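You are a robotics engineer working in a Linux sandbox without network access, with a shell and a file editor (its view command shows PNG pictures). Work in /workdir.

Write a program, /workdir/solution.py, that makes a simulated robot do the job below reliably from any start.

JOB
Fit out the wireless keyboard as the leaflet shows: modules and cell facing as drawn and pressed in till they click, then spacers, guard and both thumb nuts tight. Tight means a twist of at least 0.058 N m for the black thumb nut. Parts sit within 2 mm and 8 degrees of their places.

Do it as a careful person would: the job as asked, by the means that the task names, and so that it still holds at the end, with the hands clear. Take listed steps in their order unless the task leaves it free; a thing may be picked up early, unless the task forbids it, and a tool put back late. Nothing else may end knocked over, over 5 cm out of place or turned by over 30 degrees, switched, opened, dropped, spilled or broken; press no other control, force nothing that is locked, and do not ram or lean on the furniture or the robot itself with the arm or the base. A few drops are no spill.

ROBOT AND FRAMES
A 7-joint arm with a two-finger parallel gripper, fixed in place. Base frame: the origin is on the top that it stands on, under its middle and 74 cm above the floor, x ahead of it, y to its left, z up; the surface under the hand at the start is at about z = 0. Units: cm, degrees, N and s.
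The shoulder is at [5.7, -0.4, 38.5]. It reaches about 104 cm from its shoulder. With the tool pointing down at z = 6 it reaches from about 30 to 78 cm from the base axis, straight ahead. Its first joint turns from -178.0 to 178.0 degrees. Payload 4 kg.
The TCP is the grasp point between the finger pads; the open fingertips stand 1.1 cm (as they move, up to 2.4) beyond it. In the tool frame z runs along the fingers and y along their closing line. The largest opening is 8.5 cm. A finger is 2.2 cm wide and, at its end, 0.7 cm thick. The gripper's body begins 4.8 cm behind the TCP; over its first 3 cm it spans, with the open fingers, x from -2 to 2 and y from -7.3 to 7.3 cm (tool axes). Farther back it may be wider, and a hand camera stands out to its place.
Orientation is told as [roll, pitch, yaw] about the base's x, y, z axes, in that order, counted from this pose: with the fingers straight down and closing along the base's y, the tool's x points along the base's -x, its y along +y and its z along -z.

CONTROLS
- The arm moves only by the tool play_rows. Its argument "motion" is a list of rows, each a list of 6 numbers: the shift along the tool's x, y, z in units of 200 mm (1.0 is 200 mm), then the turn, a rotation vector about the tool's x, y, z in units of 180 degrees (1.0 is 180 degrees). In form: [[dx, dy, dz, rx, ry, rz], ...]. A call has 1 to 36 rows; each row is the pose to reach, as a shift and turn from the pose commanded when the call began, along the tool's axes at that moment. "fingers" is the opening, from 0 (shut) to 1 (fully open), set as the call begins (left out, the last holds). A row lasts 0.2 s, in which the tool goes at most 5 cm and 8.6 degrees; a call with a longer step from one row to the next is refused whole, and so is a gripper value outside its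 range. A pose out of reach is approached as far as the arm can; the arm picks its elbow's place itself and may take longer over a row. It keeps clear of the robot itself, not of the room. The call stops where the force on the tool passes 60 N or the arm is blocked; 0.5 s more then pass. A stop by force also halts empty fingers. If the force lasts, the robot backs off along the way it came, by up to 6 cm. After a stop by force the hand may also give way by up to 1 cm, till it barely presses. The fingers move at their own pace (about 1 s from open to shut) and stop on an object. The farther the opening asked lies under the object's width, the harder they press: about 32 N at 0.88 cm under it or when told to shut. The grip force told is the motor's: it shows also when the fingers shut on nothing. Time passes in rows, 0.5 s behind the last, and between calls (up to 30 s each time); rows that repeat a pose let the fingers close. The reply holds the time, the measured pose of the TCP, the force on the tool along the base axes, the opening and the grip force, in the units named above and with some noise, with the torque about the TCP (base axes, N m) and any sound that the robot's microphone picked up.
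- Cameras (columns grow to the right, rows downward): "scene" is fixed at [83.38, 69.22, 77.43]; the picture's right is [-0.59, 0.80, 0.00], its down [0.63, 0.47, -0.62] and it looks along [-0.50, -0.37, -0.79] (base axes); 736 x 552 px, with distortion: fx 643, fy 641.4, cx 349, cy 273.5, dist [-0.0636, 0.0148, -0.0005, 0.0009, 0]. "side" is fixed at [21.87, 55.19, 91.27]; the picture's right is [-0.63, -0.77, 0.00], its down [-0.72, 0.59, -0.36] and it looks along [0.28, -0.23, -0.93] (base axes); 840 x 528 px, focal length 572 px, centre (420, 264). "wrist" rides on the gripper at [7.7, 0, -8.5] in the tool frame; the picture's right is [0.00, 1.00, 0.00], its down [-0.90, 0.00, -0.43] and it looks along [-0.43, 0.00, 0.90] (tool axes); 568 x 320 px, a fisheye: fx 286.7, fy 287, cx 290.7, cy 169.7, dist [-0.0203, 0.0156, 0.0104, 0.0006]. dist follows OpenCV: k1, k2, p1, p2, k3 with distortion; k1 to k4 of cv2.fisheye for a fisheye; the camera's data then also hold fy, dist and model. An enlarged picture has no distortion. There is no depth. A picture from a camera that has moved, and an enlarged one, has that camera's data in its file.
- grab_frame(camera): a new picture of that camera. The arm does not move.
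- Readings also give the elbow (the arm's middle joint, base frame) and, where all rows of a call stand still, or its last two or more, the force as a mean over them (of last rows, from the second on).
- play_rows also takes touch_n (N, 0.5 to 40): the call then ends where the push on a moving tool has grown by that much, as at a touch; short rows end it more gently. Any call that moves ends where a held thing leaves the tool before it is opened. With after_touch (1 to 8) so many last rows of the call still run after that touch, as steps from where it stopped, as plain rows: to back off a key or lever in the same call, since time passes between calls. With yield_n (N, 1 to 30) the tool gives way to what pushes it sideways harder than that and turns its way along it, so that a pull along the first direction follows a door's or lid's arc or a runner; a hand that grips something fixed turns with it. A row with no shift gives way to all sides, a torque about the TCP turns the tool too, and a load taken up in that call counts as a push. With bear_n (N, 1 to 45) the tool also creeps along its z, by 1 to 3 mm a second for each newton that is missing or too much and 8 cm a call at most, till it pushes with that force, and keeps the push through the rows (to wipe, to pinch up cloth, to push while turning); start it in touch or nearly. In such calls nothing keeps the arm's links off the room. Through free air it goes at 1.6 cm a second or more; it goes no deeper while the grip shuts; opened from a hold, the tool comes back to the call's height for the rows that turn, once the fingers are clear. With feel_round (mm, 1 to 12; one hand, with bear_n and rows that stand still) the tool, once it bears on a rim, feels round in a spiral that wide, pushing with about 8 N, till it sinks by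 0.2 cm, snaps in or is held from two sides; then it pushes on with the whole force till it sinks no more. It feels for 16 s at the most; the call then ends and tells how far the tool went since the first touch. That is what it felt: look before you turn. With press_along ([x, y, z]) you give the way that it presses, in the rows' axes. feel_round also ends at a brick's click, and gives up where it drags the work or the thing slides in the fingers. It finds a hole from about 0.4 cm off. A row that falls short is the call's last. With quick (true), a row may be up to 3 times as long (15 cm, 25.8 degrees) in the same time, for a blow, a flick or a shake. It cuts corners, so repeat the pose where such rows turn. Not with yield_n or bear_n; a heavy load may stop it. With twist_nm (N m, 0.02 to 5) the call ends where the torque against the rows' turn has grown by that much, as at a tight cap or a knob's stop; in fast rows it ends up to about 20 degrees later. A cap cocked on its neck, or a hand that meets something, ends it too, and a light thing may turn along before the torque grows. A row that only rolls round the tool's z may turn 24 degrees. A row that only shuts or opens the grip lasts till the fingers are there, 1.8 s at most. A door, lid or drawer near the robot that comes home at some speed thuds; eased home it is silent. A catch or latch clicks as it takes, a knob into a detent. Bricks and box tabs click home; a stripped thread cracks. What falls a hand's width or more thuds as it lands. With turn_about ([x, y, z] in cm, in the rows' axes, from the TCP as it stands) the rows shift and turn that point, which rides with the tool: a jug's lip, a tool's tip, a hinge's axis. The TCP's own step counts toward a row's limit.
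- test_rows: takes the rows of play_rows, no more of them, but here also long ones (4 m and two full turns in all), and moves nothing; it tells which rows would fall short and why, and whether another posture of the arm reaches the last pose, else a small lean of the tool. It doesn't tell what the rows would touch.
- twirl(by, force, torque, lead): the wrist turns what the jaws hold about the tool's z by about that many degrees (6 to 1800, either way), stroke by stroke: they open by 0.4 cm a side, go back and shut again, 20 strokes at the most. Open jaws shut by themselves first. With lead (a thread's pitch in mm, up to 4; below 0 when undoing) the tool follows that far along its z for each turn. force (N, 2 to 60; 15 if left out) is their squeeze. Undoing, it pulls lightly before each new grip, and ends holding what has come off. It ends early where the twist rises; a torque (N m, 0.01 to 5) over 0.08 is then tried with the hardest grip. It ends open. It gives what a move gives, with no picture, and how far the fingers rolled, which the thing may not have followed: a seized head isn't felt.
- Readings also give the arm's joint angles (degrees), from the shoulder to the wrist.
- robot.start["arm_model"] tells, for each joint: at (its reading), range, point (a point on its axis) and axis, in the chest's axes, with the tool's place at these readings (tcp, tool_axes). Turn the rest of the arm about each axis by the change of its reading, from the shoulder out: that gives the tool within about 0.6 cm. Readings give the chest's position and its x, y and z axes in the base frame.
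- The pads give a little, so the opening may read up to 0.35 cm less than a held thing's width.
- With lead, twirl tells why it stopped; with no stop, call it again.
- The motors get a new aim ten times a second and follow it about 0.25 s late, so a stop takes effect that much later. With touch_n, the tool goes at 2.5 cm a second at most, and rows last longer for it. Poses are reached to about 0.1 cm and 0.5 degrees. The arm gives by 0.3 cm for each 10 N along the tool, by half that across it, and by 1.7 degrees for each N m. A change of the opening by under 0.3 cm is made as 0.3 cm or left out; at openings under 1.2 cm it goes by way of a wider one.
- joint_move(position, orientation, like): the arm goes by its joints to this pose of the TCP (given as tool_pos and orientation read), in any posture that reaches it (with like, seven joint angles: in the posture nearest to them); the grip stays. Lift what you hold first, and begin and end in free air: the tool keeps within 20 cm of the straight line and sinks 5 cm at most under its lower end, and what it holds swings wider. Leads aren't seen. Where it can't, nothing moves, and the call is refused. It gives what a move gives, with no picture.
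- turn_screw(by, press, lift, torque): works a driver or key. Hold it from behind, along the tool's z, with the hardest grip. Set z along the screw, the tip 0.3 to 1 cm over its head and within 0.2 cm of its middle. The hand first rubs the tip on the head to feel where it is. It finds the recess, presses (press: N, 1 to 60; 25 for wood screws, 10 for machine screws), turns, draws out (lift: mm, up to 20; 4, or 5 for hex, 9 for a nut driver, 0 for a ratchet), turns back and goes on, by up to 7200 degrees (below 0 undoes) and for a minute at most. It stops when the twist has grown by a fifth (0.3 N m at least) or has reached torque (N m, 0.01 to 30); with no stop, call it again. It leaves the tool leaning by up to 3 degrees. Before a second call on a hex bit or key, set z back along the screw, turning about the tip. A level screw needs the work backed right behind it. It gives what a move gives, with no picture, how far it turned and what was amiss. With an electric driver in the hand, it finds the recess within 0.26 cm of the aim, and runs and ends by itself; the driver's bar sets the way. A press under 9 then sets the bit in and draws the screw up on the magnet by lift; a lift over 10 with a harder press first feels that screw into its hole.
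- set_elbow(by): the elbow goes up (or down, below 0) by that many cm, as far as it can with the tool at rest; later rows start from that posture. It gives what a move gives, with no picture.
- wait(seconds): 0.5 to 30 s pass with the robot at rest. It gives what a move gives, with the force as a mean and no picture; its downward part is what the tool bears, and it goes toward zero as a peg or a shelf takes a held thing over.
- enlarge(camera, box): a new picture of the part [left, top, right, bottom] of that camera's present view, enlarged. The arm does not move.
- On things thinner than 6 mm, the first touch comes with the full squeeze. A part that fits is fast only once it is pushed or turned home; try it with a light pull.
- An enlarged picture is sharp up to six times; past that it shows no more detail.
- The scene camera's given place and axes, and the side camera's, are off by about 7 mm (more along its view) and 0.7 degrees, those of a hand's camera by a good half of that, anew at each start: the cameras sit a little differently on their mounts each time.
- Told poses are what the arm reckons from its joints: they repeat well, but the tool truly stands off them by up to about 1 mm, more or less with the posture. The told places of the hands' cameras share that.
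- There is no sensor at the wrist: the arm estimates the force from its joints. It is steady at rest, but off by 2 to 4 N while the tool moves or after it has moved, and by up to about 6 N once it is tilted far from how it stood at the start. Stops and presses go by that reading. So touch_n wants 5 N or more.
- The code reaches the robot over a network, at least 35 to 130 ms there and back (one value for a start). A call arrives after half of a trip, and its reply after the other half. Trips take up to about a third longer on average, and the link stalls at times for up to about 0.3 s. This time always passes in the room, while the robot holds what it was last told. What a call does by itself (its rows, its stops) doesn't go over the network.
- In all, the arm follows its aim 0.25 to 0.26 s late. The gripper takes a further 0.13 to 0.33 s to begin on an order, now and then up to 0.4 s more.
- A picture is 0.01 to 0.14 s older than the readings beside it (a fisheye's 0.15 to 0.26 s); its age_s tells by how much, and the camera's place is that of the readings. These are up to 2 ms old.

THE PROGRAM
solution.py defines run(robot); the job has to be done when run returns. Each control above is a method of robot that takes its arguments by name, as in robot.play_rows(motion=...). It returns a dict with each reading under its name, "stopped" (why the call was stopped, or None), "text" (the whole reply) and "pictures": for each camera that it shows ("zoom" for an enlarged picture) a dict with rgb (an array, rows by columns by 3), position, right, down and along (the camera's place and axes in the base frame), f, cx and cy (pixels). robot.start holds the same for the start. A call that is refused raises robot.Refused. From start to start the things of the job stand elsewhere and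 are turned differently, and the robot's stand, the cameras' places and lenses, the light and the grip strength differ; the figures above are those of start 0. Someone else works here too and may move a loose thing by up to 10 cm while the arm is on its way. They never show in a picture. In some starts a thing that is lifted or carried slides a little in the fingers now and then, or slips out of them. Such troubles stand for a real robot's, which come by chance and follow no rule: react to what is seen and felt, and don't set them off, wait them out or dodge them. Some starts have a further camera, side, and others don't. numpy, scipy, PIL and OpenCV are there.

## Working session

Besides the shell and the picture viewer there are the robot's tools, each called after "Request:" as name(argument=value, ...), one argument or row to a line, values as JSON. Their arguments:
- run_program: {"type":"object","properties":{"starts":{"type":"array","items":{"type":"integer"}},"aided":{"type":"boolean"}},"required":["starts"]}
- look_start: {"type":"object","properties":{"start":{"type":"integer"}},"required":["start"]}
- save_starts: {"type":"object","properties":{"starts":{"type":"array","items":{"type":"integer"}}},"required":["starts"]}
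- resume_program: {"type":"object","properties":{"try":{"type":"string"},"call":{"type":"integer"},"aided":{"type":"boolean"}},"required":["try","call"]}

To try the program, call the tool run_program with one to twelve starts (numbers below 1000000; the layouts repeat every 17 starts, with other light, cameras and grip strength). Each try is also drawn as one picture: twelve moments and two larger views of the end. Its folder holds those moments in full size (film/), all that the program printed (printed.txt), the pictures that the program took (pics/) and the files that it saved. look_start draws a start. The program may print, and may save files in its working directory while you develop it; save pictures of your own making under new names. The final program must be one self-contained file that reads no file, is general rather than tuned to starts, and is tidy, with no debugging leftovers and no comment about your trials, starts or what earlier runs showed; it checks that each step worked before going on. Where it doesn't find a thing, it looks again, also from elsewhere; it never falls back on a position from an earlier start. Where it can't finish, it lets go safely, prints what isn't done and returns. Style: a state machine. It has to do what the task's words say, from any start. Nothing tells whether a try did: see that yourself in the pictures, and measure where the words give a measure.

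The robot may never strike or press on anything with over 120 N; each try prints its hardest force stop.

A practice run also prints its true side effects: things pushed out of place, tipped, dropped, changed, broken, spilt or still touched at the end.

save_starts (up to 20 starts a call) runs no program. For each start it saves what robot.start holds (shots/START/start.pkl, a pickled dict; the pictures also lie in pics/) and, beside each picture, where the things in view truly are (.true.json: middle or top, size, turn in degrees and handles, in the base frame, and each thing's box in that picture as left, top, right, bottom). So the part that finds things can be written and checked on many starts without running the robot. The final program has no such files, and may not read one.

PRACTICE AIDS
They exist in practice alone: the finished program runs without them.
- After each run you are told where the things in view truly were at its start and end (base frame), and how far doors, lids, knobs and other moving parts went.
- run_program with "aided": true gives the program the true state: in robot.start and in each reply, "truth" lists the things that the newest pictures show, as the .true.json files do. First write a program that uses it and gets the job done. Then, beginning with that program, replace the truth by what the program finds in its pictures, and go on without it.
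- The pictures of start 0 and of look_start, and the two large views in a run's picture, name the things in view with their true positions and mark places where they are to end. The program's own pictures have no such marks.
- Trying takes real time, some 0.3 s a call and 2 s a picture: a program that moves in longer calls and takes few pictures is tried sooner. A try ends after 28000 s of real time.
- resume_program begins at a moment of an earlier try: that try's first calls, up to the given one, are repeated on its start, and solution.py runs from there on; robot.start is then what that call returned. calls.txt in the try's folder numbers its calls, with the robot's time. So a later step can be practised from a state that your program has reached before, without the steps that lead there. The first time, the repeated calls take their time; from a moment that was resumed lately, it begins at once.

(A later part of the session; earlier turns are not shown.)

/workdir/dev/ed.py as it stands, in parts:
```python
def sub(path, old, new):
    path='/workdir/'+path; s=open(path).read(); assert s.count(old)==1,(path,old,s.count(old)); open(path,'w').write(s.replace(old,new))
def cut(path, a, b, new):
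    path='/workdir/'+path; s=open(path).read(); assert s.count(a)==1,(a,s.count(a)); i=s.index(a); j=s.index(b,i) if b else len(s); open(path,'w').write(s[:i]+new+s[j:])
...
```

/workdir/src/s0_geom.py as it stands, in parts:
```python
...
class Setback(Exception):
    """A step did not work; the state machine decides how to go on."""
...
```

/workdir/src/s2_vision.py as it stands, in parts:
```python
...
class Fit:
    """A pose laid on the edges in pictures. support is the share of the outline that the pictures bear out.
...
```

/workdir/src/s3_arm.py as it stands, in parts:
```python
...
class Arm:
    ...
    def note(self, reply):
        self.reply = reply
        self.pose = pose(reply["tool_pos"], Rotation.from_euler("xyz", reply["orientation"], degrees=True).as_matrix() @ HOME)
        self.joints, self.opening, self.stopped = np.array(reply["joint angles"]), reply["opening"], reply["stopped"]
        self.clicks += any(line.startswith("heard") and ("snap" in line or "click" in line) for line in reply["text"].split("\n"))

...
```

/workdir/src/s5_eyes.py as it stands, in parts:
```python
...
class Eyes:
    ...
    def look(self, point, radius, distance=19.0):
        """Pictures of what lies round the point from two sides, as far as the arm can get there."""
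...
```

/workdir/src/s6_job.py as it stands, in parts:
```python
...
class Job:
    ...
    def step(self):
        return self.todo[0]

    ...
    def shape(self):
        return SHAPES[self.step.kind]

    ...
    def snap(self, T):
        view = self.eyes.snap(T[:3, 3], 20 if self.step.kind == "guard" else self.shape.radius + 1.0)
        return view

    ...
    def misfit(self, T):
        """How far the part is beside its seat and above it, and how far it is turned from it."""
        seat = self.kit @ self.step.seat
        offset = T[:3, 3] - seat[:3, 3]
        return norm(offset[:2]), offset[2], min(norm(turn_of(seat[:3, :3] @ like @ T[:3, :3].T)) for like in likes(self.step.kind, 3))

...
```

```bash
cd /workdir; cat src/s5_eyes.py; cat dev/dbg.py dev/mk.sh dev/resume.py dev/mont.py dev/ed.py
```

```text
# ---------------------------------------------------------------- looking

class Eyes:
    """Aims the cameras, and learns how they truly sit on their mounts."""

    def __init__(self, robot, arm, pilot, room):
        self.robot, self.arm, self.pilot, self.room = robot, arm, pilot, room
        self.lenses = robot.start["pictures"]
        self.corrections = {camera: np.eye(4) for camera in self.lenses}
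        self.white = np.ones(3)
        self.mount = inverse(arm.pose) @ View(self.lenses["wrist"], np.eye(4)).told

    def enlarge(self, camera, corners):
        try:
            picture = self.robot.enlarge(camera=camera, box=[int(round(c)) for c in corners])["pictures"]["zoom"]
        except self.robot.Refused as refusal:
            raise Setback(f"no picture: {refusal}")
        return View(picture, self.corrections[camera], self.white)

    def overview(self, camera="scene"):
        return self.enlarge(camera, (0, 0, *self.lenses[camera]["rgb"].shape[1::-1]))

    def snap(self, point, radius):
        """A picture from the hand of what lies within radius of the point."""
        self.arm.rest()
        lens = self.lenses["wrist"]
        size = np.array(lens["rgb"].shape[1::-1])
        local = carry(inverse(self.arm.pose @ self.mount @ self.corrections["wrist"]), point)
        middle = unit(local[:2]) * np.radians(angle(local, Z)) * lens["f"] + [lens["cx"], lens["cy"]]
        half = np.clip(lens["f"] * np.arctan(radius / norm(local)), 47, size.min() / 2)
        middle = np.clip(middle, half, size - half)
        view = self.enlarge("wrist", np.r_[middle - half, middle + half])
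        fingers = Shape([("black", box(*spans)) for spans in finger_boxes(self.arm.opening)], 10)
        view.masks = [(fingers, self.arm.pose)]
        return view

    def stance(self, point, R, distance, up=0.0, aside=0.0):
        """The hand's pose from which the point appears that many degrees off the picture's middle."""
        sight = self.mount[:3, :3] @ turn([up, aside, 0]) @ Z
        return pose(point - R @ (self.mount[:3, 3] + sight * distance), R)

    def vantage(self, point, radius, distance, slope, unlike, apart):
        """The handiest pose, with its posture, that shows the point from a side unlike that of the views given."""
        hand, options, best = self.pilot.hand(), [], []
        offsets = list(itertools.product((4, 15), (0, -18, 18))) if radius < 0.3 * distance else [(4, 0)]
        for azimuth, pitch, (up, aside) in itertools.product(range(0, 360, 20), (-15, 0, 15, 30, 50), offsets):
            T = self.stance(point, hand_axes(azimuth, pitch), distance, up, aside)
            back = carry(T, self.mount[:3, 3]) - point
            if slope[0] <= angle(back, Z) <= slope[1] and 0.38 < self.pilot.kinematics.stretch(T) < 0.98 \
                    and all(abs(wrap(heading(back) - heading(view.eye - point))) >= apart for view in unlike):
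                step = gap(self.arm.pose, T)
                options.append((norm(step[3:]) + 2 * norm(step[:3]) + abs(pitch), T, point + back))
        for _, T, eye in sorted(options, key=lambda option: option[0]):
            if len(best) < 6 and self.room.in_sight(eye, point[None]) and self.room.clearance(carry(T, hand)) > 2:
                q = self.pilot.posture(T, self.arm.joints)
                if q is not None:
                    best.append((np.abs(q - self.arm.joints).max() + abs(q[2]), T, q))
        return min(best, key=lambda option: option[0])[1:] if best else None

    def look(self, point, radius, distance=19.0):
        """Pictures of what lies round the point from two sides, as far as the arm can get there."""
        views = []
        for slope, apart, farther in [((26, 46), 65, 1), ((26, 46), 65, 1), ((15, 55), 35, 1), ((10, 60), 25, 1.4)]:
            place = len(views) < 2 and self.vantage(point, radius, distance * farther, slope, views, apart)
            if place:
                self.pilot.travel(*place)
                views.append(self.snap(point, radius))
        return views

    def find_board(self, camera):
        """The kit's rough pose, from the green of the board round the keyboard."""
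        view, step = self.overview(camera), 0.5
        ground = pixel_grid((-30, -100), (125, 125), step)
        red, green, blue = np.moveaxis(view.image + 8, 2, 0)
        pixels = view.project(np.dstack([ground, np.full(ground.shape[:2], BOARD_TOP)])).astype(np.float32)
        greenness = np.where((green > 1.2 * red) & (green > 1.02 * blue), 1, -1).astype(np.float32)
        seen = cv2.remap(greenness, pixels[..., 0], pixels[..., 1], cv2.INTER_LINEAR)
        patch, best = pixel_grid((-36, -36), (36.1, 36.1), step), (-np.inf, None)
        for yaw in range(0, 360, 2):
            x, y = np.moveaxis(patch @ turn(Z * yaw)[:2, :2], 2, 0)
            x = np.abs(x)
            expected = 2.0 * ((x < 29) & (np.abs(y) < 11.5)) - ((x < 32) & (np.abs(y) < 14.5))
            expected[(x < 11) & (y > -11.5) & (y < 2.8)] = -1
            expected[(x < 11) & (y > 5) & (y < 12)] = 0
            _, score, _, at = cv2.minMaxLoc(cv2.matchTemplate(seen, np.float32(expected / np.abs(expected).sum()), cv2.TM_CCORR))
            if score > best[0]:
                best = score, pose([*(ground[at[1], at[0]] + 36), 0], turn(Z * yaw))
        if best[0] < 0.45:
            raise Setback(f"the {camera} camera does not show the kit board")
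        return best[1]

    def find_leaflet(self, kit):
        T = self.stance(carry(kit, [0, 19, 5]), hand_axes(heading(kit[:3, 0]) - 90, -22), 45)
        self.pilot.travel(T)
        views = [self.snap(carry(kit, [0, 19, 5]), 40)]
        fit = max((Fit(LEAFLET, guess, views, (6, 4, 3, 2), (1, 1, 0.02, 0.02, 0.02, 2))
                   for guess in sweep(LEAFLET, kit @ pose([0, 17, 0]), views, (15, 6), range(-15, 16))), key=lambda fit: fit.support)
        if fit.support < 0.5:
            raise Setback("the leaflet was not made out")
        return fit.pose

    def calibrate(self, kit):
        """Views the keyboard from several sides; that gives both its pose and the hand camera's true mount."""
        yaw, sightings = heading(kit[:3, 0]), []
        stances = [(-90, 0, 30)] + [(azimuth, pitch, 21) for azimuth, pitch in
                                    ((-90, -22), (-30, 0), (30, 0), (90, 0), (150, 0), (180, -20), (-150, 0), (-90, 45))]
        while stances:
            middle = carry(kit, [0, ROW, DECK])
            poses = [self.stance(middle, hand_axes(yaw + azimuth, pitch), distance, 6) for azimuth, pitch, distance in stances]
            postures = [self.pilot.posture(T, self.arm.joints) for T in poses]
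            k = int(np.argmin([np.inf if q is None else abs(q - self.arm.joints).max() for q in postures])) if sightings else 0
            stances.pop(k)
            if postures[k] is None or self.room.clearance(carry(poses[k], self.pilot.hand())) < 2:
                continue
            self.pilot.travel(poses[k], postures[k])
            view = self.snap(middle, 8.5 if sightings else 15)
            rough, alike = slide_onto(KEYBOARD, kit, view, 2 if sightings else 7)
            fit = Fit(KEYBOARD, rough, [view], (10, 8, 6, 4, 3, 2), (1, 1, 1, 2, 2, 4))
            if alike > 0.4 and fit.support > 0.4:
                kit = kit if sightings else level(fit.pose, 0)
                sightings.append((view, fit))
        if len(sightings) < 5:
            raise Setback("the keyboard was not made out from enough sides")
        kit, views = self.solve_mount(sightings, kit), [view for view, _ in sightings]
        for reaches in ((10, 8, 6, 4, 3, 2), (5, 3, 2)):
            for view in views:
                view.pose = view.told @ self.corrections["wrist"]
            fits = [Fit(KEYBOARD, kit, [view], reaches, (0.3, 0.3, 0.3, 1, 1, 1)) for view in views]
            best = max(fit.support for fit in fits)
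            kit = self.solve_mount([(view, fit) for view, fit in zip(views, fits) if fit.support > 0.85 * best], kit)
        deck = carry(kit, box(np.linspace(-8, 8, 33), (-3.9, -3.6, 1.6), [DECK]))
        colours = np.vstack([view.sample(view.project(deck)[None])[0] for view in views])
        self.white = self.white * np.median(colours / colours[:, 1:2], axis=0)
        return kit

    def solve_mount(self, sightings, kit):
        play = np.diag(np.square([0.03, 0.03, 0.03, 0.06, 0.06, 0.06]))
        weights = [np.linalg.cholesky(np.linalg.inv(np.linalg.inv(fit.certainty) + play)).T for _, fit in sightings]

        def unpack(x):
            return pose(x[:3], turn(x[3:6])), nudged(kit, x[6:9], Z * x[9])

        def errors(x):
            correction, true_kit = unpack(x)
            return np.concatenate([W @ gap(view.told @ correction @ inverse(view.pose) @ fit.pose, true_kit)
                                   for W, (view, fit) in zip(weights, sightings)] + [x[:6] / 0.5, [unpack(x)[1][2, 3] / 0.1]])

        solved = least_squares(errors, np.zeros(10), loss="soft_l1")
        self.corrections["wrist"], kit = unpack(solved.x)
        return kit


import pickle, time
np.set_printoptions(precision=2, suppress=True, linewidth=200)
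LOG = []
def note(*items):
    LOG.append("   " + " ".join(str(np.round(i, 2) if isinstance(i, (np.ndarray, float)) else i) for i in items))
KEPT, CALLS = [], [0]
NAMED = dict(SHAPES, LEAFLET=LEAFLET, ZONE=LEAFLET_ZONE, STAND=STAND, BOARD=BOARD, FIXTURES=FIXTURES, KEYBOARD=KEYBOARD)
PLAIN = lambda job: {k: v for k, v in vars(job).items() if k not in ("arm", "room", "pilot", "eyes", "planner", "finder", "cameras", "todo", "first")}
def keep(job, state):
    note(f"== [{len(KEPT)}] call {CALLS[0]} {state.__name__} {job.todo[0].name if job.todo else ''} t={job.arm.reply['t']:.0f}")
    KEPT.append(pickle.dumps(dict(call=CALLS[0], state=state.__name__, todo=len(job.todo), plain=PLAIN(job), hub=job.pilot.hub, clicks=job.arm.clicks, reply={k: v for k, v in job.arm.reply.items() if k != "pictures"},
        eyes=(job.eyes.corrections, job.eyes.white, job.eyes.mount), things={n: ([k for k, v in NAMED.items() if v is s][0], T) for n, (s, T) in job.room.things.items()})))
_print = print
def print(*a):
    _print(*a) if not str(a[0]).startswith(" ") else None; LOG.append("!! " + " ".join(map(str, a)))
SHOTS = []
class Counting:
    def __init__(self, robot, start):
        self.robot, self.start, self.Refused = robot, start, robot.Refused
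    def __getattr__(self, name):
        def call(**kw):
            r = getattr(self.robot, name)(**kw)
            CALLS[0] += 1
            if name == "enlarge":
                p = dict(r["pictures"]["zoom"]); p["rgb"] = cv2.imencode(".jpg", p["rgb"], [1, 98])[1]
                SHOTS.append(dict(call=CALLS[0], pic=p, tool=JOB[0].arm.pose, opening=JOB[0].arm.opening, truth=r.get("truth"), cam=kw["camera"])); note(f"(pic {len(SHOTS) - 1})")
            return r
        return call
JOB = [None]
RESUME = None
def run(robot):
    start = robot.start
    if RESUME:
        start = pickle.loads(RESUME[0]); S = pickle.loads(RESUME[1])
        for c in start["pictures"].values(): c["rgb"] = np.zeros(c["rgb"], np.uint8)
    JOB[0] = job = Job(Counting(robot, start))
    if RESUME:
        vars(job).update(S["plain"]); job.todo = STEPS[len(STEPS) - S["todo"]:]; job.pilot.hub = S["hub"]; job.arm.note(S["reply"]); job.arm.clicks = S["clicks"]; job.arm.still = False
        job.eyes.corrections, job.eyes.white, job.eyes.mount = S["eyes"]; job.room.things.update({n: (NAMED[k], T) for n, (k, T) in S["things"].items()})
        job.hold(job.held, job.width); job.first = getattr(job, S["state"]); CALLS[0] = S["call"]
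        if len(RESUME) > 2: job.todo = job.todo[:RESUME[2]]
    try:
        job.run()
    finally:
        slim = dict(start, pictures={k: dict(v, rgb=v["rgb"].shape) for k, v in start["pictures"].items()})
        pickle.dump((pickle.dumps(slim), KEPT), open("states.pkl", "wb")); pickle.dump(SHOTS, open("shots.pkl", "wb"))
        open("log.txt", "w").write("\n".join(LOG).replace("\n   (pic", " (pic") + "\n")
cd /workdir; if [ "$1" = final ]; then cat src/s*.py | grep -v '#dbg$' > solution.py; else cat src/s*.py dev/dbg.py $1 > solution.py; fi; python -m py_compile solution.py
import sys,pickle,glob,subprocess
run=glob.glob(f'/workdir/runs/{sys.argv[1]}*')[0]; start,K=pickle.load(open(run+'/states.pkl','rb')); k=K[int(sys.argv[2])]
subprocess.run(['sh','/workdir/dev/mk.sh'])
open('/workdir/solution.py','a').write(f'RESUME = ({start!r}, {k!r}'+(f', {sys.argv[3]}' if len(sys.argv)>3 else '')+')\n')
S=pickle.loads(k); print(run.split('/')[-1],'call',S['call'],S['state'])
import sys,cv2,numpy as np,glob
def mont(files,out,cols=3,size=None):
    L=[cv2.imread(f) if isinstance(f,str) else f for f in files]
    if size: L=[cv2.resize(i,(size,int(i.shape[0]*size/i.shape[1])),interpolation=cv2.INTER_AREA) for i in L]
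    H=max(i.shape[0] for i in L);W=max(i.shape[1] for i in L)
    rows=(len(L)+cols-1)//cols
    M=np.zeros((rows*H,cols*W,3),np.uint8)
    for k,i in enumerate(L): M[k//cols*H:k//cols*H+i.shape[0],k%cols*W:k%cols*W+i.shape[1]]=i
    cv2.imwrite(out,M)
if __name__=='__main__':
    run=glob.glob(f'/workdir/runs/{int(sys.argv[1]):03d}_*')[0]
    ids=[]
    for t in sys.argv[2].split(','):
        if '-' in t: a,b=t.split('-'); ids+=list(range(int(a),int(b)+1))
        else: ids.append(int(t))
    al=sorted([f for f in glob.glob(f'{run}/pics/*.png') if '/000_' not in f],key=lambda f:int(f.split('/')[-1].split('_')[0])); fs=[al[i] for i in ids if i<len(al)]
    mont(fs,'/workdir/v/a.png',int(sys.argv[3]) if len(sys.argv)>3 else 3,int(sys.argv[4]) if len(sys.argv)>4 else None)
def sub(path, old, new):
    path='/workdir/'+path; s=open(path).read(); assert s.count(old)==1,(path,old,s.count(old)); open(path,'w').write(s.replace(old,new))
def cut(path, a, b, new):
    path='/workdir/'+path; s=open(path).read(); assert s.count(a)==1,(a,s.count(a)); i=s.index(a); j=s.index(b,i) if b else len(s); open(path,'w').write(s[:i]+new+s[j:])
G,M,V,A,P,E,J=['src/'+n for n in ('s0_geom.py','s1_models.py','s2_vision.py','s3_arm.py','s4_plan.py','s5_eyes.py','s6_job.py')]
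```

```bash
cd /workdir; cat src/s6_job.py
```

```text
# ---------------------------------------------------------------- finding the parts

class Finder:
    """Looks for loose parts and enters them in the room."""
    AREAS = [(-22, 0), (22, 0), (0, 0), (-22, -20), (22, -20), (-36, 14), (36, 14), (0, -22), (-44, -6), (44, -6)]

    def __init__(self, eyes, room):
        self.eyes, self.room = eyes, room

    def ground(self, spot):
        return np.median(self.room.floor(ring(0.6, 0, 9, spot[:2])[:, :2], ("board", "fixtures", "keyboard", "guard")))

    def taken(self, spot, within):
        return any(norm(T[:3, 3] - spot) < within for name, (_, T) in self.room.things.items() if name in PART_NAMES)

    def examine(self, step, spot):
        """Looks closely at a spot; tells whether the part lies there."""
        views, fits = self.eyes.look(spot, 4.2), []
        if len(views) < 2:
            return False
        seeds = [point for _, point in blobs(step.kind, views, self.room, spot, 4) if norm(point - spot) < 3][:1] or [spot]
        for seed in seeds:
            fits.append(recognise(step.kind, views, seed, self.ground(seed)))
            if len(seeds) < 3 and norm(fits[-1].pose[:2, 3] - seed[:2]) > 0.6:
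                seeds.append(fits[-1].pose[:3, 3])
        fit = max(fits, key=lambda fit: fit.credit * (not self.taken(fit.pose[:3, 3], 0.9)))
        note(f"examine {step.name}: credit {fit.credit:.2f} support {fit.support:.2f} tilt {angle(fit.pose[:3, 2], Z):.0f} yaw {heading(fit.pose[:3, 0]):.0f}", fit.pose[:3, 3], len(fits))  #dbg
        if fit.credit < 0.55 or self.taken(fit.pose[:3, 3], 0.9):
            return False
        corners = carry(fit.pose, SHAPES[step.kind].corners)
        sunk = (self.room.floor(corners[:, :2], ("board",)) - corners[:, 2]).max()
        self.room.things[step.name] = SHAPES[step.kind], squared(step.kind, nudged(fit.pose, Z * sunk * (0 < sunk < 0.25)))
        return True

    def search(self, steps, middle, radius, tries=4):
        """Surveys an area, then examines the likeliest spots for each part; tells whether all were found."""
        views = self.eyes.look(middle, radius, 2 * radius)
        for step in steps if views else ():
            spots = [spot for _, spot in blobs(step.kind, views, self.room, middle, radius) if not self.taken(spot, 1.2)]
            any(self.examine(step, spot) for spot in spots[:tries])
        return all(step.name in self.room.things for step in steps)

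    def find(self, step, last_seen):
        """Looks where the part was last seen, then round there, then all over the work place."""
        kit = self.room.things["board"][1]
        if step.kind == "guard":
            return self.find_guard(kit @ pose([0, 8.5, 0]) if last_seen is None else level(last_seen, 0))
        if last_seen is not None:
            spot = np.r_[last_seen[:2, 3], self.ground(last_seen[:3, 3]) + 0.7]
            if self.examine(step, spot) or self.search([step], spot, 13, 3):
                return True
        areas = sorted(self.AREAS, key=lambda area: np.hypot(area[0] - 8 * step.side, area[1]))
        return any(self.search([step], carry(kit, [*area, BOARD_TOP]), 19) for area in areas)

    def find_guard(self, near):
        shape, kit = SHAPES["guard"], self.room.things["board"][1]
        anywhere = range(-90, 90, 3), (1.85, 1.15, 0.15, 3.2, 4.3, 5.2)
        for start, reach, (turns, heights) in [(near, 1.5, (range(-4, 5, 2), (1.85,))), (near, 11, anywhere)] \
                + [(kit @ pose([x, 0, 0]), 14, anywhere) for x in (0, -22, 22)]:
            views = self.eyes.look(start[:3, 3] + Z * 2, 11 + reach, 24 + 1.5 * reach)
            fits = [Fit(shape, guess, views, (8, 6, 4, 3, 2), (1, 1, 0.5, 3, 3, 2)) for height in heights if views
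                    for guess in sweep(shape, nudged(start, Z * height), views, (reach, reach), turns)]
            best = max(fits, key=lambda fit: fit.support, default=None)
            if best and reach > 2 and best.support > 0.4:
                views = self.eyes.look(best.pose[:3, 3], 12.5, 26)
                best = views and Fit(shape, best.pose, views, (8, 6, 4, 3, 2), (1, 1, 0.5, 3, 3, 2))
            if best: note(f"guard support {best.support:.2f}", gap(kit, best.pose))  #dbg
            if best and best.support > 0.6:
                flat = angle(best.pose[:3, 2], Z) < 2
                self.room.things["guard"] = shape, level(best.pose, best.pose[2, 3]) if flat else best.pose
                return True
        return False


# ---------------------------------------------------------------- the job

# A step's seat is the part's final pose in the kit's frame; entry is how far above that it first meets the keyboard.
Step = collections.namedtuple("Step", "name kind seat entry side")
STEPS = [Step(f"{paint} module", paint, pose([x, ROW, SOCKET_TOP + 0.33]), 0.55, -1) for paint, (x, *_) in SOCKETS.items()] \
    + [Step("cell", "cell", pose([HOLDER, ROW, DECK + 0.86]), 1.25, -1)] \
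    + [Step(f"{side} spacer", "spacer", pose([x, ROW, DECK + 1.0]), 2.89, 1) for side, x in zip(("left", "right"), STUDS)] \
    + [Step("guard", "guard", pose([0, ROW, DECK + 2.15]), 0.89, 0)] \
    + [Step(f"{side} thumb nut", "nut", pose([x, ROW, DECK + 3.18]), 0.59, 1) for side, x in zip(("left", "right"), STUDS)]
PART_NAMES = [step.name for step in STEPS]
CLICKING = (*SOCKETS, "cell")
PITCH_MM, TIGHT_NM = 0.7, 0.1
MOST_SETBACKS, MOST_PICKS = 10, 14


class Job:
    """The state machine. Each state is a method that returns the next one; a Setback leads to recover."""

    def __init__(self, robot):
        self.arm, self.room = Arm(robot), Room()
        self.pilot = Pilot(self.arm, Kinematics(robot.start), self.room)
        self.eyes = Eyes(robot, self.arm, self.pilot, self.room)
        self.planner, self.finder = Planner(self.pilot, self.room), Finder(self.eyes, self.room)
        self.cameras = itertools.cycle([camera for camera in ("scene", "side") if camera in self.eyes.lenses])
        self.todo, self.kit, self.ready = list(STEPS), None, False
        self.held, self.width, self.last_seen, self.placed = None, 0, None, None
        self.setbacks, self.picks, self.shunned, self.clicks = 0, 0, [], 0

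    def run(self):
        state = self.find_kit
        state = getattr(self, "first", state)  #dbg
        while state:
            keep(self, state)  #dbg
            try:
                state = state()
            except Setback as setback:
                print(f"{state.__name__}: {setback}")
                self.setbacks += 1
                state = self.recover if self.setbacks <= MOST_SETBACKS else self.finish

    @property
    def step(self):
        return self.todo[0]

    @property
    def shape(self):
        return SHAPES[self.step.kind]

    # -------- getting to know the place

    def find_kit(self):
        self.furnish(self.eyes.find_board(next(self.cameras)))
        self.room.things["leaflet"] = LEAFLET_ZONE, self.kit
        self.arm.glide(nudged(self.arm.pose, Z * max(0, 37 - self.arm.pose[2, 3])), 3)
        above = self.kit @ pose([0, -4, 36], hand_axes(-90))
        self.pilot.hub = self.pilot.posture(nudged(above, -8 * Z))
        self.pilot.travel(above)
        return self.calibrate

    def furnish(self, kit):
        self.kit = kit
        self.room.things.update(board=(BOARD, kit), fixtures=(FIXTURES, kit), keyboard=(KEYBOARD, kit))

    def calibrate(self):
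        self.furnish(self.eyes.calibrate(self.kit))
        self.room.things["leaflet"] = LEAFLET, self.eyes.find_leaflet(self.kit)
        self.ready, self.setbacks = True, 0
        note("kit", self.kit[:3, 3], heading(self.kit[:3, 0]))  #dbg
        return self.survey

    def survey(self):
        self.finder.find(next(step for step in STEPS if step.kind == "guard"), None)
        for side in (1, -1):
            self.finder.search([step for step in STEPS if step.side == side], carry(self.kit, [22 * side, 0, BOARD_TOP]), 19)
        return self.begin_step

    def begin_step(self):
        if not self.todo:
            return self.finish
        self.setbacks, self.picks, self.shunned, self.last_seen, self.clicks = 0, 0, [], None, self.arm.clicks
        return self.pick if self.step.name in self.room.things else self.locate

    def locate(self):
        self.room.things.pop(self.step.name, None)
        if not self.finder.find(self.step, self.last_seen):
            self.setbacks += 3
            raise Setback(f"the {self.step.name} was not found")
        self.placed = self.room.things[self.step.name][1]
        aside, above, tilt = self.misfit(self.placed)
        if aside < 0.3 and tilt < 12 and -0.3 < above < self.step.entry + 0.15:
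            return self.take_nut if self.step.kind == "nut" else self.press_home
        return self.pick

    # -------- handling a part

    def pick(self):
        name, kind = self.step.name, self.step.kind
        self.last_seen = T = self.room.things[name][1]
        self.picks += 1
        if self.picks > MOST_PICKS:
            return self.finish
        grasp = self.planner.choose(name, kind, T, self.shunned) or self.planner.choose(name, kind, T, self.shunned, -0.1)
        if grasp is None:
            raise Setback(f"there is no room to grip the {name}")
        note(f"grasp width {grasp.width:.1f} open {grasp.opening:.1f} lean {angle((T @ grasp.grip)[:3, 2], -Z):.0f} work {grasp.work:.1f} cost {grasp.cost:.2f}")  #dbg
        self.arm.fingers(grasp.opening)
        self.pilot.travel(nudged(T @ grasp.grip, Z * HOVER), grasp.posture)
        fit = Fit(self.shape, T, [self.snap(T)], (14, 10, 6, 4, 3, 2), (0.15, 0.15, 0.02, 0.3, 0.3, 2))
        note(f"hover support {fit.support:.2f}", gap(T, fit.pose))  #dbg
        if fit.support < 0.4 or norm(gap(T, fit.pose)[:3]) > 0.3:
            raise Setback(f"the {name} is not where it was")
        T = fit.pose
        self.shunned.append(T @ grasp.grip)
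        self.reach_down(T @ grasp.grip, grasp)
        self.arm.fingers(0)
        note("shut", self.arm.opening, self.arm.reply["grasp_force"])  #dbg
        if abs(self.arm.opening - grasp.width) > 0.3:
            self.arm.fingers(grasp.opening)
            raise Setback(f"the fingers did not close on the {name} as planned")
        del self.room.things[name]
        self.hold(inverse(self.arm.pose) @ T, grasp.width)
        self.arm.glide(nudged(self.arm.pose, Z * HOVER), 0.7)
        self.measure_held()
        self.shunned.pop()
        return self.lay_down if grasp.work else self.bring

    def reach_down(self, T, grasp):
        """Lowers the open fingers round the part; where they must come close to the floor, they feel for it."""
        self.arm.settle(nudged(T, Z * HOVER))
        if self.arm.feel(0.15 - HOVER, 0.25) and self.arm.pose[2, 3] > T[2, 3] + 0.3:
            raise Setback("the fingers met something on the way down")
        shut, spread = (carry(T, finger_points(round(opening, 2))) for opening in (grasp.width, grasp.opening))
        spare = (shut[:, 2] - self.room.floor(shut[:, :2], ("board",))).min()
        growth = spread[:, 2].min() - shut[:, 2].min()
        if spare < 0.2 and self.arm.feel(-(spare + growth + 0.5), 0.08):
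            note(f"floor felt; spare {spare:.2f} growth {growth:.2f} change {self.arm.pose[2, 3] - T[2, 3] + growth + spare:.2f}")  #dbg
            T = nudged(T, Z * (self.arm.pose[2, 3] - T[2, 3] + growth + 0.05))
        self.arm.glide(T, 0.2)
        self.arm.settle(T)

    def hold(self, held, width):
        self.held, self.width = held, width
        self.pilot.load = np.zeros((0, 3)) if held is None else carry(held, self.shape.corners)

    def snap(self, T):
        view = self.eyes.snap(T[:3, 3], 20 if self.step.kind == "guard" else self.shape.radius + 1.0)
        return view

    def measure_held(self):
        if self.arm.opening < self.width - 0.35:
            raise Setback(f"the {self.step.name} has left the fingers")
        T = self.arm.pose @ self.held
        fit = follow(self.step.kind, self.snap(T), T, self.arm.pose)
        note(f"held support {fit.support:.2f}", gap(self.held, inverse(self.arm.pose) @ fit.pose))  #dbg
        if fit.support < 0.35:
            raise Setback(f"the {self.step.name} was not made out between the fingers")
        self.hold(inverse(self.arm.pose) @ fit.pose, self.width)

    def let_go(self):
        self.last_seen = self.arm.pose @ self.held
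        self.arm.fingers(self.width + 0.7)
        self.hold(None, 0)
        self.arm.rest()
        self.arm.glide(nudged(self.arm.pose, Z * HOVER), 0.7)

    def lay_down(self):
        way, T, rest = self.planner.laying(self.step.name, self.step.kind, self.held, self.width)
        self.arm.trace(way)
        self.measure_held()
        lowest = min(carry(T, self.pilot.load)[:, 2].min() + 0.1, carry(T, finger_points(round(self.width, 2)))[:, 2].min() - 0.05)
        if self.arm.feel(self.kit[2, 3] + BOARD_TOP - lowest - HOVER, 0.2):
            note("touched", self.arm.pose[2, 3] - T[2, 3])  #dbg
            if self.arm.pose[2, 3] > T[2, 3] + 0.6:
                raise Setback("the place to lay the part down is not free")
        self.let_go()
        self.last_seen = rest
        return self.locate

    # -------- fitting a part

    def misfit(self, T):
        """How far the part is beside its seat and above it, and how far it is turned from it."""
        seat = self.kit @ self.step.seat
        offset = T[:3, 3] - seat[:3, 3]
        return norm(offset[:2]), offset[2], min(norm(turn_of(seat[:3, :3] @ like @ T[:3, :3].T)) for like in likes(self.step.kind, 3))

    def local_kit(self, seat):
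        """The kit's pose as the hand's camera sees it from here, which takes up the arm's own small errors."""
        if self.step.kind == "guard":
            return self.kit
        view = self.eyes.snap(seat[:3, 3], 5)
        view.masks += [(self.shape, self.arm.pose @ self.held)] + [
            self.room.things[step.name] for step in STEPS if step not in self.todo and step.kind != "guard"]
        fit = Fit(KEYBOARD, self.kit, [view], (8, 6, 4, 3, 2), (0.15, 0.15, 0.02, 0.05, 0.05, 0.2))
        change = norm(carry(fit.pose, self.step.seat[:3, 3]) - seat[:3, 3])
        note(f"keyboard support {fit.support:.2f}", carry(fit.pose, self.step.seat[:3, 3]) - seat[:3, 3])  #dbg
        return fit.pose if fit.support > 0.4 and change < 0.25 else self.kit

    def over_seat(self, seat, height):
        """The hand's pose with the held part that far above its entry to the seat."""
        return nudged(seat @ inverse(self.held), Z * (self.step.entry + height))

    def bring(self):
        name, kind, seat, entry, _ = self.step
        for self.placed in self.planner.seatings(name, kind, self.kit @ seat, self.held, self.width)[:12]:
            way = self.pilot.way(self.over_seat(self.placed, HOVER), HOVER + entry)
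            if way:
                self.arm.trace(way)
                return self.line_up
        return self.lay_down

    def line_up(self):
        name, kind, seat, _, _ = self.step
        kit = self.kit
        for height in (1.0, 0.4):
            kit = kit if height == 1.0 else self.local_kit(self.placed)
            self.measure_held()
            seatings = self.planner.seatings(name, kind, kit @ seat, self.held, self.width)
            if not seatings or norm(gap(self.arm.pose, self.over_seat(seatings[0], 0))[3:]) > 20:
                raise Setback(f"the {name} has slid in the fingers")
            self.placed = seatings[0]
            self.arm.glide(self.over_seat(self.placed, height), height / 2)
        self.arm.settle(self.over_seat(self.placed, 0.4))
        return self.push_in

    def height(self):
        """How far the held part is above its seat."""
        return (self.arm.pose @ self.held)[2, 3] - self.placed[2, 3]

    def push_in(self):
        kind, entry = self.step.kind, self.step.entry
        touched = self.arm.feel(-self.height() - 0.35, 0.1 if entry < 1.5 else 0.15)
        note(f"touch {touched} height {self.height():.2f} entry {entry}", gap(self.placed, self.arm.pose @ self.held))  #dbg
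        if kind in CLICKING:
            if self.height() > entry + 0.35 or not self.press_till_click():
                raise Setback(f"the {self.step.name} did not click")
        else:
            enough = 0.52 if kind == "nut" else 0.25
            if self.height() > enough:
                self.arm.bear(8, feel_round=2.5)
                note(f"felt round, height {self.height():.2f}", self.arm.reply["text"][-200:])  #dbg
            if self.height() > enough:
                raise Setback(f"the {self.step.name} did not go onto its stud")
        if self.arm.opening < self.width - 0.35:
            raise Setback(f"the {self.step.name} has left the fingers")
        if kind == "nut":
            return self.tighten
        self.let_go()
        return self.check

    def press_till_click(self):
        for force in (12, 20, 25, 30):
            if self.arm.clicks == self.clicks:
                self.arm.bear(force)
                note(f"bear {force}", self.arm.pose[2, 3], self.arm.reply["force"])  #dbg
        self.arm.bear(4)
        note("eased", self.arm.pose[2, 3], self.arm.reply["force"])  #dbg
        return self.arm.clicks > self.clicks

    def above_seat(self, opening, depth):
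        """Brings the fingertips over the part on its seat, and gives the pose in which they stand that deep below its origin."""
        seat = self.kit @ self.step.seat
        self.arm.fingers(opening)
        for azimuth in (-90, 90, 0, 180):
            T = seat @ pose(Z * (tip_depth(opening) - depth), hand_axes(azimuth))
            q = self.pilot.approach(T, HOVER, self.arm.joints)
            if q is not None:
                self.pilot.travel(nudged(T, Z * HOVER), q)
                self.arm.settle(nudged(T, Z * HOVER))
                return T
        raise Setback("the seat is out of reach")

    def press_home(self):
        """Presses a part that already sits loosely on its seat with the shut fingertips."""
        if self.step.kind in CLICKING and self.arm.clicks == self.clicks:
            self.above_seat(0, -self.shape.high[2])
            self.arm.feel(-HOVER - 0.3, 0.2)
            clicked = self.press_till_click()
            self.arm.glide(nudged(self.arm.pose, Z * HOVER), 0.7)
            if not clicked:
                return self.take_again
        return self.check

    def take_again(self):
        self.setbacks += 1
        return self.pick if self.finder.find(self.step, self.room.things.pop(self.step.name)[1]) else self.locate

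    def take_nut(self):
        T = self.above_seat(2.5, 0.4 - self.misfit(self.placed)[1])
        if self.arm.feel(-HOVER, 0.25) and self.arm.pose[2, 3] > T[2, 3] + 0.3:
            raise Setback("the fingers met something on the way down")
        return self.tighten

    def tighten(self):
        """Turns the nut till it is tight, and once more to make sure."""
        self.last_seen, stops = self.placed, 0
        self.hold(None, 0)
        for _ in range(7):
            self.arm.call("twirl", by=120 if stops else 720, force=15, torque=TIGHT_NM, lead=PITCH_MM)
            stops = stops + 1 if "twist" in (self.arm.stopped or "") else 0
            note("twirl", self.arm.reply.get("fingers rolled"), self.arm.stopped, self.arm.pose[2, 3])  #dbg
            if stops == 2:
                self.arm.glide(nudged(self.arm.pose, Z * HOVER), 0.7)
                return self.check
        raise Setback(f"the {self.step.name} did not come tight")

    def check(self):
        self.room.things[self.step.name] = self.shape, self.placed
        views = [self.snap(self.placed)]
        fit = Fit(self.shape, self.placed, views, (12, 8, 6, 4, 3, 2), (0.1, 0.1, 0.3, 2, 2, 2))
        aside, above, tilt = self.misfit(fit.pose)
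        note(f"check support {fit.support:.2f} aside {aside:.2f} above {above:.2f} tilt {tilt:.1f}")  #dbg
        if fit.support < 0.4 or aside > 0.2 or abs(above) > 0.2 or tilt > 7:
            raise Setback(f"the {self.step.name} does not look seated")
        self.todo.pop(0)
        return self.begin_step

    # -------- when things go wrong, and the end

    def back_off(self):
        """Lifts the hand clear; a held part that does not come along is let go."""
        if self.held is not None:
            self.last_seen = self.arm.pose @ self.held
            if self.arm.opening < self.width - 0.35:
                self.hold(None, 0)
        if self.room.clearance(carry(self.arm.pose, self.pilot.hand())) < 2.5 and self.arm.feel(HOVER, 0.3, 12) and self.held is not None:
            self.let_go()

    def recover(self):
        if not self.ready:
            return self.find_kit
        self.back_off()
        if self.held is not None and self.arm.opening > self.width - 0.35:
            return self.lay_down
        self.hold(None, 0)
        return self.locate

    def finish(self):
        try:
            if self.ready and self.todo:
                self.back_off()
            if self.held is not None:
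                self.lay_down()
            if self.pilot.hub is not None:
                self.pilot.travel(self.pilot.kinematics.forward(self.pilot.hub)[0], self.pilot.hub)
        except Setback as setback:
            print(f"finish: {setback}")
            if self.held is not None:
                self.arm.feel(-self.arm.pose[2, 3], 0.4)
                self.let_go()
        print("Not done: " + ", ".join(step.name for step in self.todo) if self.todo else "The keyboard is fitted out.")


def run(robot):
    Job(robot).run()
```

```bash
cd /workdir; python - <<'EOF'
exec(open('/workdir/dev/ed.py').read())
cut(J,'    def check(self):','    # -------- when things go wrong','''    def looks_seated(self, views):
        fit = Fit(self.shape, self.placed, views, (12, 8, 6, 4, 3, 2), (0.1, 0.1, 0.05 if len(views) < 2 else 0.3, 1, 1, 5))
        aside, above, tilt = self.misfit(fit.pose)
        note(f"check support {fit.support:.2f} aside {aside:.2f} above {above:.2f} tilt {tilt:.1f}")  #dbg
        return fit.support > 0.4 and aside < 0.2 and abs(above) < 0.2 and tilt < 7

    def check(self):
        self.room.things[self.step.name] = self.shape, self.placed
        if not self.looks_seated([self.snap(self.placed)]):
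            views = self.eyes.look(self.placed[:3, 3], self.shape.radius + 2.5, 19 + self.shape.radius / 2)
            if not views or not self.looks_seated(views):
                raise Setback(f"the {self.step.name} does not look seated")
        self.todo.pop(0)
        return self.begin_step

''')
sub(J,'''        view = self.eyes.snap(T[:3, 3], 20 if self.step.kind == "guard" else self.shape.radius + 1.0)
        return view
''','''        return self.eyes.snap(T[:3, 3], 20 if self.step.kind == "guard" else self.shape.radius + 1.0)
''')
EOF
sh dev/mk.sh; ls runs/020_start16; tail -5 runs/020_start16/calls.txt; grep -c . runs/020_start16/calls.txt; grep -c test_rows runs/020_start16/calls.txt; tail -5 runs/020_start16/log.txt
```

```text
calls.txt
film
film.png
log.txt
pics
printed.txt
shots.pkl
solution.py
states.pkl
401 1027.4 s twirl
402 1029.4 s play_rows
403 1030.5 s wait
404 1030.6 s enlarge
405 1032.5 s joint_move
405
12
   == [61] call 402 check right thumb nut t=1029 (pic 60)
   check support 0.67 aside 0.07 above 0.12 tilt 0.5
   == [62] call 404 begin_step  t=1030
   == [63] call 404 finish  t=1030
!! The keyboard is fitted out.
```

Request:
run_program(
  starts=[0,1,2,3,4,5],
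)

```text
start 0: the program ran to its end; ended at 1292 s after 584 calls; force stops 0; side effects: none; picture: runs/021_start0/film.png
truly, at the start (base frame, cm): clear guard plate middle [45.0, 24.7, 1.9], turned 180.0 degrees; brass spacer middle [31.9, 31.4, 2.0], turned -162.0 degrees; brass spacer middle [31.8, 38.6, 2.0], turned -14.0 degrees; blue controller module middle [65.9, 43.3, 1.6], turned 28.0 degrees; red radio module middle [61.1, 24.4, 1.6], turned -95.0 degrees; purple display module middle [66.6, 18.6, 0.6], turned 94.0 degrees; green cell middle [58.6, 32.2, 1.7], turned -168.0 degrees; black thumb nut middle [21.4, 44.3, 1.7], turned -78.0 degrees; black thumb nut middle [32.2, 35.1, 1.7], turned 78.0 degrees; leaflet middle [45.2, 6.6, 13.3], turned -176.0 degrees; green kit board middle [45.0, 33.2, 1.0], turned 180.0 degrees
truly, at the end (base frame, cm): clear guard plate middle [45.0, 33.8, 4.3], turned -180.0 degrees; brass spacer middle [35.7, 33.8, 3.2], turned -165.0 degrees; brass spacer middle [54.5, 33.9, 3.2], turned -16.0 degrees; blue controller module middle [46.7, 33.8, 3.0], turned 180.0 degrees; red radio module middle [42.8, 33.8, 2.9], turned 180.0 degrees; purple display module middle [39.1, 33.9, 2.9], turned -180.0 degrees; green cell middle [50.9, 33.8, 3.2], turned -180.0 degrees; black thumb nut middle [35.7, 33.8, 5.1], turned -109.0 degrees; black thumb nut middle [54.5, 33.8, 5.1], turned 43.0 degrees; wireless keyboard middle [45.1, 37.4, 3.0], turned 180.0 degrees; green kit board middle [45.0, 33.2, 1.0], turned 180.0 degrees; leaflet middle [45.2, 6.6, 13.3], turned -176.0 degrees
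push_in: the red module did not click
push_in: the red module did not click
push_in: the purple module did not click
The keyboard is fitted out.

start 1: the program ran to its end; ended at 1250 s after 556 calls; force stops 0; side effects: none; picture: runs/021_start1/film.png
truly, at the start (base frame, cm): clear guard plate middle [45.0, 24.7, 1.9], turned 180.0 degrees; brass spacer middle [27.9, 22.9, 2.0], turned 25.0 degrees; brass spacer middle [20.6, 41.6, 2.0], turned 60.0 degrees; blue controller module middle [65.1, 42.6, 1.6], turned -6.0 degrees; red radio module middle [59.3, 23.9, 1.6], turned 10.0 degrees; purple display module middle [70.6, 41.0, 1.6], turned 88.0 degrees; green cell middle [59.4, 36.9, 1.7], turned 11.0 degrees; black thumb nut middle [29.1, 43.0, 1.7], turned 169.0 degrees; black thumb nut middle [21.6, 32.4, 1.7], turned 159.0 degrees; leaflet middle [53.6, 6.2, 13.3], turned -171.0 degrees
truly, at the end (base frame, cm): clear guard plate middle [45.0, 33.8, 4.3], turned -180.0 degrees; brass spacer middle [54.5, 33.8, 3.2], turned 29.0 degrees; brass spacer middle [35.6, 33.8, 3.2], turned 60.0 degrees; blue controller module middle [46.6, 33.8, 3.0], turned -180.0 degrees; red radio module middle [42.7, 33.8, 2.9], turned -180.0 degrees; purple display module middle [39.0, 33.8, 2.9], turned 180.0 degrees; green cell middle [50.8, 33.8, 3.1], turned -180.0 degrees; black thumb nut middle [35.6, 33.8, 5.1], turned -49.0 degrees; black thumb nut middle [54.4, 33.8, 5.1], turned 116.0 degrees; wireless keyboard middle [45.0, 37.4, 3.0], turned -180.0 degrees; green kit board middle [45.0, 33.2, 1.0], turned -180.0 degrees; leaflet middle [53.6, 6.2, 13.3], turned -171.0 degrees
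line_up: the blue module has slid in the fingers
push_in: the purple module did not click
line_up: the right thumb nut has slid in the fingers
The keyboard is fitted out.

start 2: the program ran to its end; ended at 918 s after 565 calls; force stops 0; side effects: none; picture: runs/021_start2/film.png
truly, at the start (base frame, cm): clear guard plate middle [49.3, 14.4, 1.9], turned 45.0 degrees; brass spacer middle [56.1, 28.6, 0.5], turned 21.0 degrees; brass spacer middle [80.4, 17.6, 2.0], turned 76.0 degrees; blue controller module middle [38.3, -6.3, 1.6], turned 161.0 degrees; red radio module middle [52.7, -13.8, 0.6], turned 138.0 degrees; purple display module middle [44.6, -6.9, 1.6], turned 55.0 degrees; green cell middle [45.8, -0.8, 1.7], turned -146.0 degrees; black thumb nut middle [67.2, 31.1, 1.7], turned -34.0 degrees; black thumb nut middle [69.8, 25.0, 1.7], turned -58.0 degrees; leaflet middle [37.0, 27.3, 13.3], turned 43.0 degrees; green kit board middle [55.3, 8.4, 1.0], turned 45.0 degrees; wireless keyboard middle [58.3, 5.4, 3.0], turned 45.0 degrees
truly, at the end (base frame, cm): clear guard plate middle [49.3, 14.4, 1.9], turned 45.0 degrees; brass spacer middle [56.1, 28.6, 0.5], turned 21.0 degrees; brass spacer middle [49.1, 1.3, 3.2], turned 120.0 degrees; blue controller module middle [54.6, 6.8, 3.0], turned 45.0 degrees; red radio module middle [57.4, 9.6, 2.9], turned 45.0 degrees; purple display module middle [60.0, 12.2, 2.9], turned 45.0 degrees; green cell middle [51.7, 3.9, 3.1], turned 45.0 degrees; black thumb nut middle [67.3, 31.1, 1.7], turned -34.0 degrees; black thumb nut middle [69.8, 25.0, 1.7], turned -58.0 degrees; wireless keyboard middle [58.3, 5.4, 3.0], turned 45.0 degrees; green kit board middle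 [55.3, 8.4, 1.0], turned 45.0 degrees; leaflet middle [37.0, 27.3, 13.3], turned 43.0 degrees
pick: the blue module is not where it was
pick: there is no free way to a pose
pick: there is no free way to a pose
pick: the fingers did not close on the red module as planned
push_in: the purple module did not click
pick: there is no free way to a pose
pick: the left spacer was not made out between the fingers
pick: the right spacer is not where it was
pick: the right spacer is not where it was
pick: the right spacer is not where it was
pick: the right spacer is not where it was
pick: the right spacer is not where it was
pick: the right spacer is not where it was
pick: the right spacer is not where it was
pick: the right spacer is not where it was
pick: the right spacer is not where it was
pick: the right spacer is not where it was
pick: the right spacer is not where it was
Not done: right spacer, guard, left thumb nut, right thumb nut

start 3: the program ran to its end; ended at 894 s after 546 calls; force stops 0; side effects: none; picture: runs/021_start3/film.png
truly, at the start (base frame, cm): clear guard plate middle [45.0, 24.7, 1.9], turned 180.0 degrees; brass spacer middle [30.2, 43.6, 2.0], turned -84.0 degrees; brass spacer middle [32.7, 30.2, 2.0], turned 75.0 degrees; blue controller module middle [66.5, 43.7, 1.6], turned 13.0 degrees; red radio module middle [66.5, 26.6, 1.6], turned 127.0 degrees; purple display module middle [67.1, 34.2, 1.6], turned -102.0 degrees; green cell middle [60.1, 42.8, 1.7], turned -130.0 degrees; black thumb nut middle [24.4, 33.9, 1.7], turned -14.0 degrees; black thumb nut middle [20.9, 33.6, 1.7], turned 41.0 degrees; leaflet middle [51.7, 7.6, 13.3], turned -176.0 degrees
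truly, at the end (base frame, cm): clear guard plate middle [45.0, 24.7, 1.9], turned 180.0 degrees; brass spacer middle [30.1, 41.3, 2.0], turned -90.0 degrees; brass spacer middle [54.5, 33.8, 3.2], turned 87.0 degrees; blue controller module middle [46.7, 33.8, 3.0], turned 180.0 degrees; red radio module middle [42.8, 33.9, 2.9], turned -180.0 degrees; purple display module middle [39.1, 33.9, 2.9], turned 180.0 degrees; green cell middle [50.9, 33.9, 3.1], turned -180.0 degrees; black thumb nut middle [24.4, 33.9, 1.7], turned -14.0 degrees; black thumb nut middle [20.9, 33.6, 1.7], turned 41.0 degrees; wireless keyboard middle [45.1, 37.5, 3.0], turned -180.0 degrees; green kit board middle [45.0, 33.2, 1.0], turned 180.0 degrees; leaflet middle [51.7, 7.6, 13.3], turned -176.0 degrees
pick: the fingers did not close on the blue module as planned
pick: the fingers did not close on the blue module as planned
push_in: the red module did not click
pick: the fingers did not close on the red module as planned
push_in: the purple module did not click
pick: the right spacer was not made out between the fingers
lay_down: the right spacer was not made out between the fingers
lay_down: the right spacer was not made out between the fingers
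lay_down: the right spacer was not made out between the fingers
lay_down: the right spacer was not made out between the fingers
lay_down: the right spacer was not made out between the fingers
lay_down: the right spacer was not made out between the fingers
lay_down: the right spacer was not made out between the fingers
lay_down: the right spacer was not made out between the fingers
lay_down: the right spacer was not made out between the fingers
lay_down: the right spacer was not made out between the fingers
finish: the right spacer was not made out between the fingers
Not done: right spacer, guard, left thumb nut, right thumb nut

start 4: the program ran to its end; ended at 789 s after 488 calls; force stops 0; side effects: none; picture: runs/021_start4/film.png
truly, at the start (base frame, cm): clear guard plate middle [49.3, 14.4, 1.9], turned 45.0 degrees; brass spacer middle [74.2, 18.0, 2.0], turned 69.0 degrees; brass spacer middle [67.3, 16.0, 2.0], turned -175.0 degrees; blue controller module middle [32.9, 1.1, 1.6], turned -7.0 degrees; red radio module middle [45.7, -13.9, 1.6], turned 49.0 degrees; purple display module middle [40.4, -19.8, 0.6], turned -98.0 degrees; green cell middle [46.6, -5.4, 1.7], turned -64.0 degrees; black thumb nut middle [75.5, 23.1, 1.7], turned -21.0 degrees; black thumb nut middle [71.1, 25.0, 1.7], turned 65.0 degrees; leaflet middle [45.5, 33.9, 13.3], turned 39.0 degrees
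truly, at the end (base frame, cm): clear guard plate middle [49.3, 14.4, 1.9], turned 45.0 degrees; brass spacer middle [67.8, 20.5, 2.0], turned 60.0 degrees; brass spacer middle [67.3, 16.0, 2.0], turned -175.0 degrees; blue controller module middle [54.6, 6.8, 2.9], turned 45.0 degrees; red radio module middle [57.4, 9.6, 2.9], turned 45.0 degrees; purple display module middle [60.1, 12.2, 2.9], turned 45.0 degrees; green cell middle [51.7, 3.9, 3.1], turned 45.0 degrees; black thumb nut middle [75.5, 23.1, 1.7], turned -21.0 degrees; black thumb nut middle [71.1, 25.0, 1.7], turned 65.0 degrees; green kit board middle [55.3, 8.4, 1.0], turned 45.0 degrees; wireless keyboard middle [58.4, 5.4, 3.0], turned 45.0 degrees; leaflet middle [45.5, 33.9, 13.3], turned 39.0 degrees
push_in: the red module did not click
push_in: the purple module did not click
pick: the left spacer is not where it was
pick: the left spacer was not made out between the fingers
lay_down: the left spacer was not made out between the fingers
lay_down: the left spacer was not made out between the fingers
lay_down: the left spacer was not made out between the fingers
lay_down: the left spacer was not made out between the fingers
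lay_down: the left spacer was not made out between the fingers
lay_down: the left spacer was not made out between the fingers
lay_down: the left spacer was not made out between the fingers
lay_down: the left spacer was not made out between the fingers
lay_down: the left spacer was not made out between the fingers
finish: the left spacer was not made out between the fingers
Not done: left spacer, right spacer, guard, left thumb nut, right thumb nut

start 5: the program ran to its end; ended at 1540 s after 715 calls; force stops 0; side effects: none; picture: runs/021_start5/film.png
truly, at the start (base frame, cm): clear guard plate middle [49.3, 14.4, 1.9], turned 45.0 degrees; brass spacer middle [61.7, 32.0, 1.1], turned 171.0 degrees; brass spacer middle [73.5, 13.0, 2.0], turned 27.0 degrees; blue controller module middle [41.3, -2.4, 1.6], turned -127.0 degrees; red radio module middle [39.1, 2.8, 1.6], turned -81.0 degrees; purple display module middle [30.8, 1.6, 1.0], turned -92.0 degrees; green cell middle [45.8, -6.9, 1.7], turned 45.0 degrees; black thumb nut middle [68.2, 22.6, 1.7], turned 153.0 degrees; black thumb nut middle [68.9, 12.7, 1.7], turned -41.0 degrees; wireless keyboard middle [58.3, 5.4, 3.0], turned 45.0 degrees; green kit board middle [55.3, 8.4, 1.0], turned 45.0 degrees
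truly, at the end (base frame, cm): clear guard plate middle [55.8, 7.9, 4.3], turned 45.0 degrees; brass spacer middle [49.1, 1.2, 3.2], turned -121.0 degrees; brass spacer middle [62.4, 14.6, 3.2], turned 30.0 degrees; blue controller module middle [54.6, 6.8, 3.0], turned 45.0 degrees; red radio module middle [57.4, 9.6, 2.8], turned 45.0 degrees; purple display module middle [60.0, 12.2, 2.9], turned 45.0 degrees; green cell middle [51.7, 3.8, 3.1], turned 45.0 degrees; black thumb nut middle [62.4, 14.6, 5.1], turned 115.0 degrees; black thumb nut middle [49.1, 1.3, 5.1], turned -79.0 degrees; wireless keyboard middle [58.3, 5.4, 3.0], turned 45.0 degrees; green kit board middle [55.3, 8.4, 1.0], turned 45.0 degrees; leaflet middle [43.5, 32.6, 13.3], turned 42.0 degrees
pick: the fingers did not close on the blue module as planned
pick: the fingers did not close on the blue module as planned
pick: the fingers did not close on the blue module as planned
line_up: the blue module was not made out between the fingers
pick: the fingers did not close on the blue module as planned
pick: the fingers did not close on the red module as planned
pick: the fingers did not close on the red module as planned
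push_in: the red module did not click
push_in: the red module has left the fingers
pick: the left spacer is not where it was
pick: the left spacer is not where it was
pick: the left spacer is not where it was
pick: the left spacer is not where it was
The keyboard is fitted out.
```

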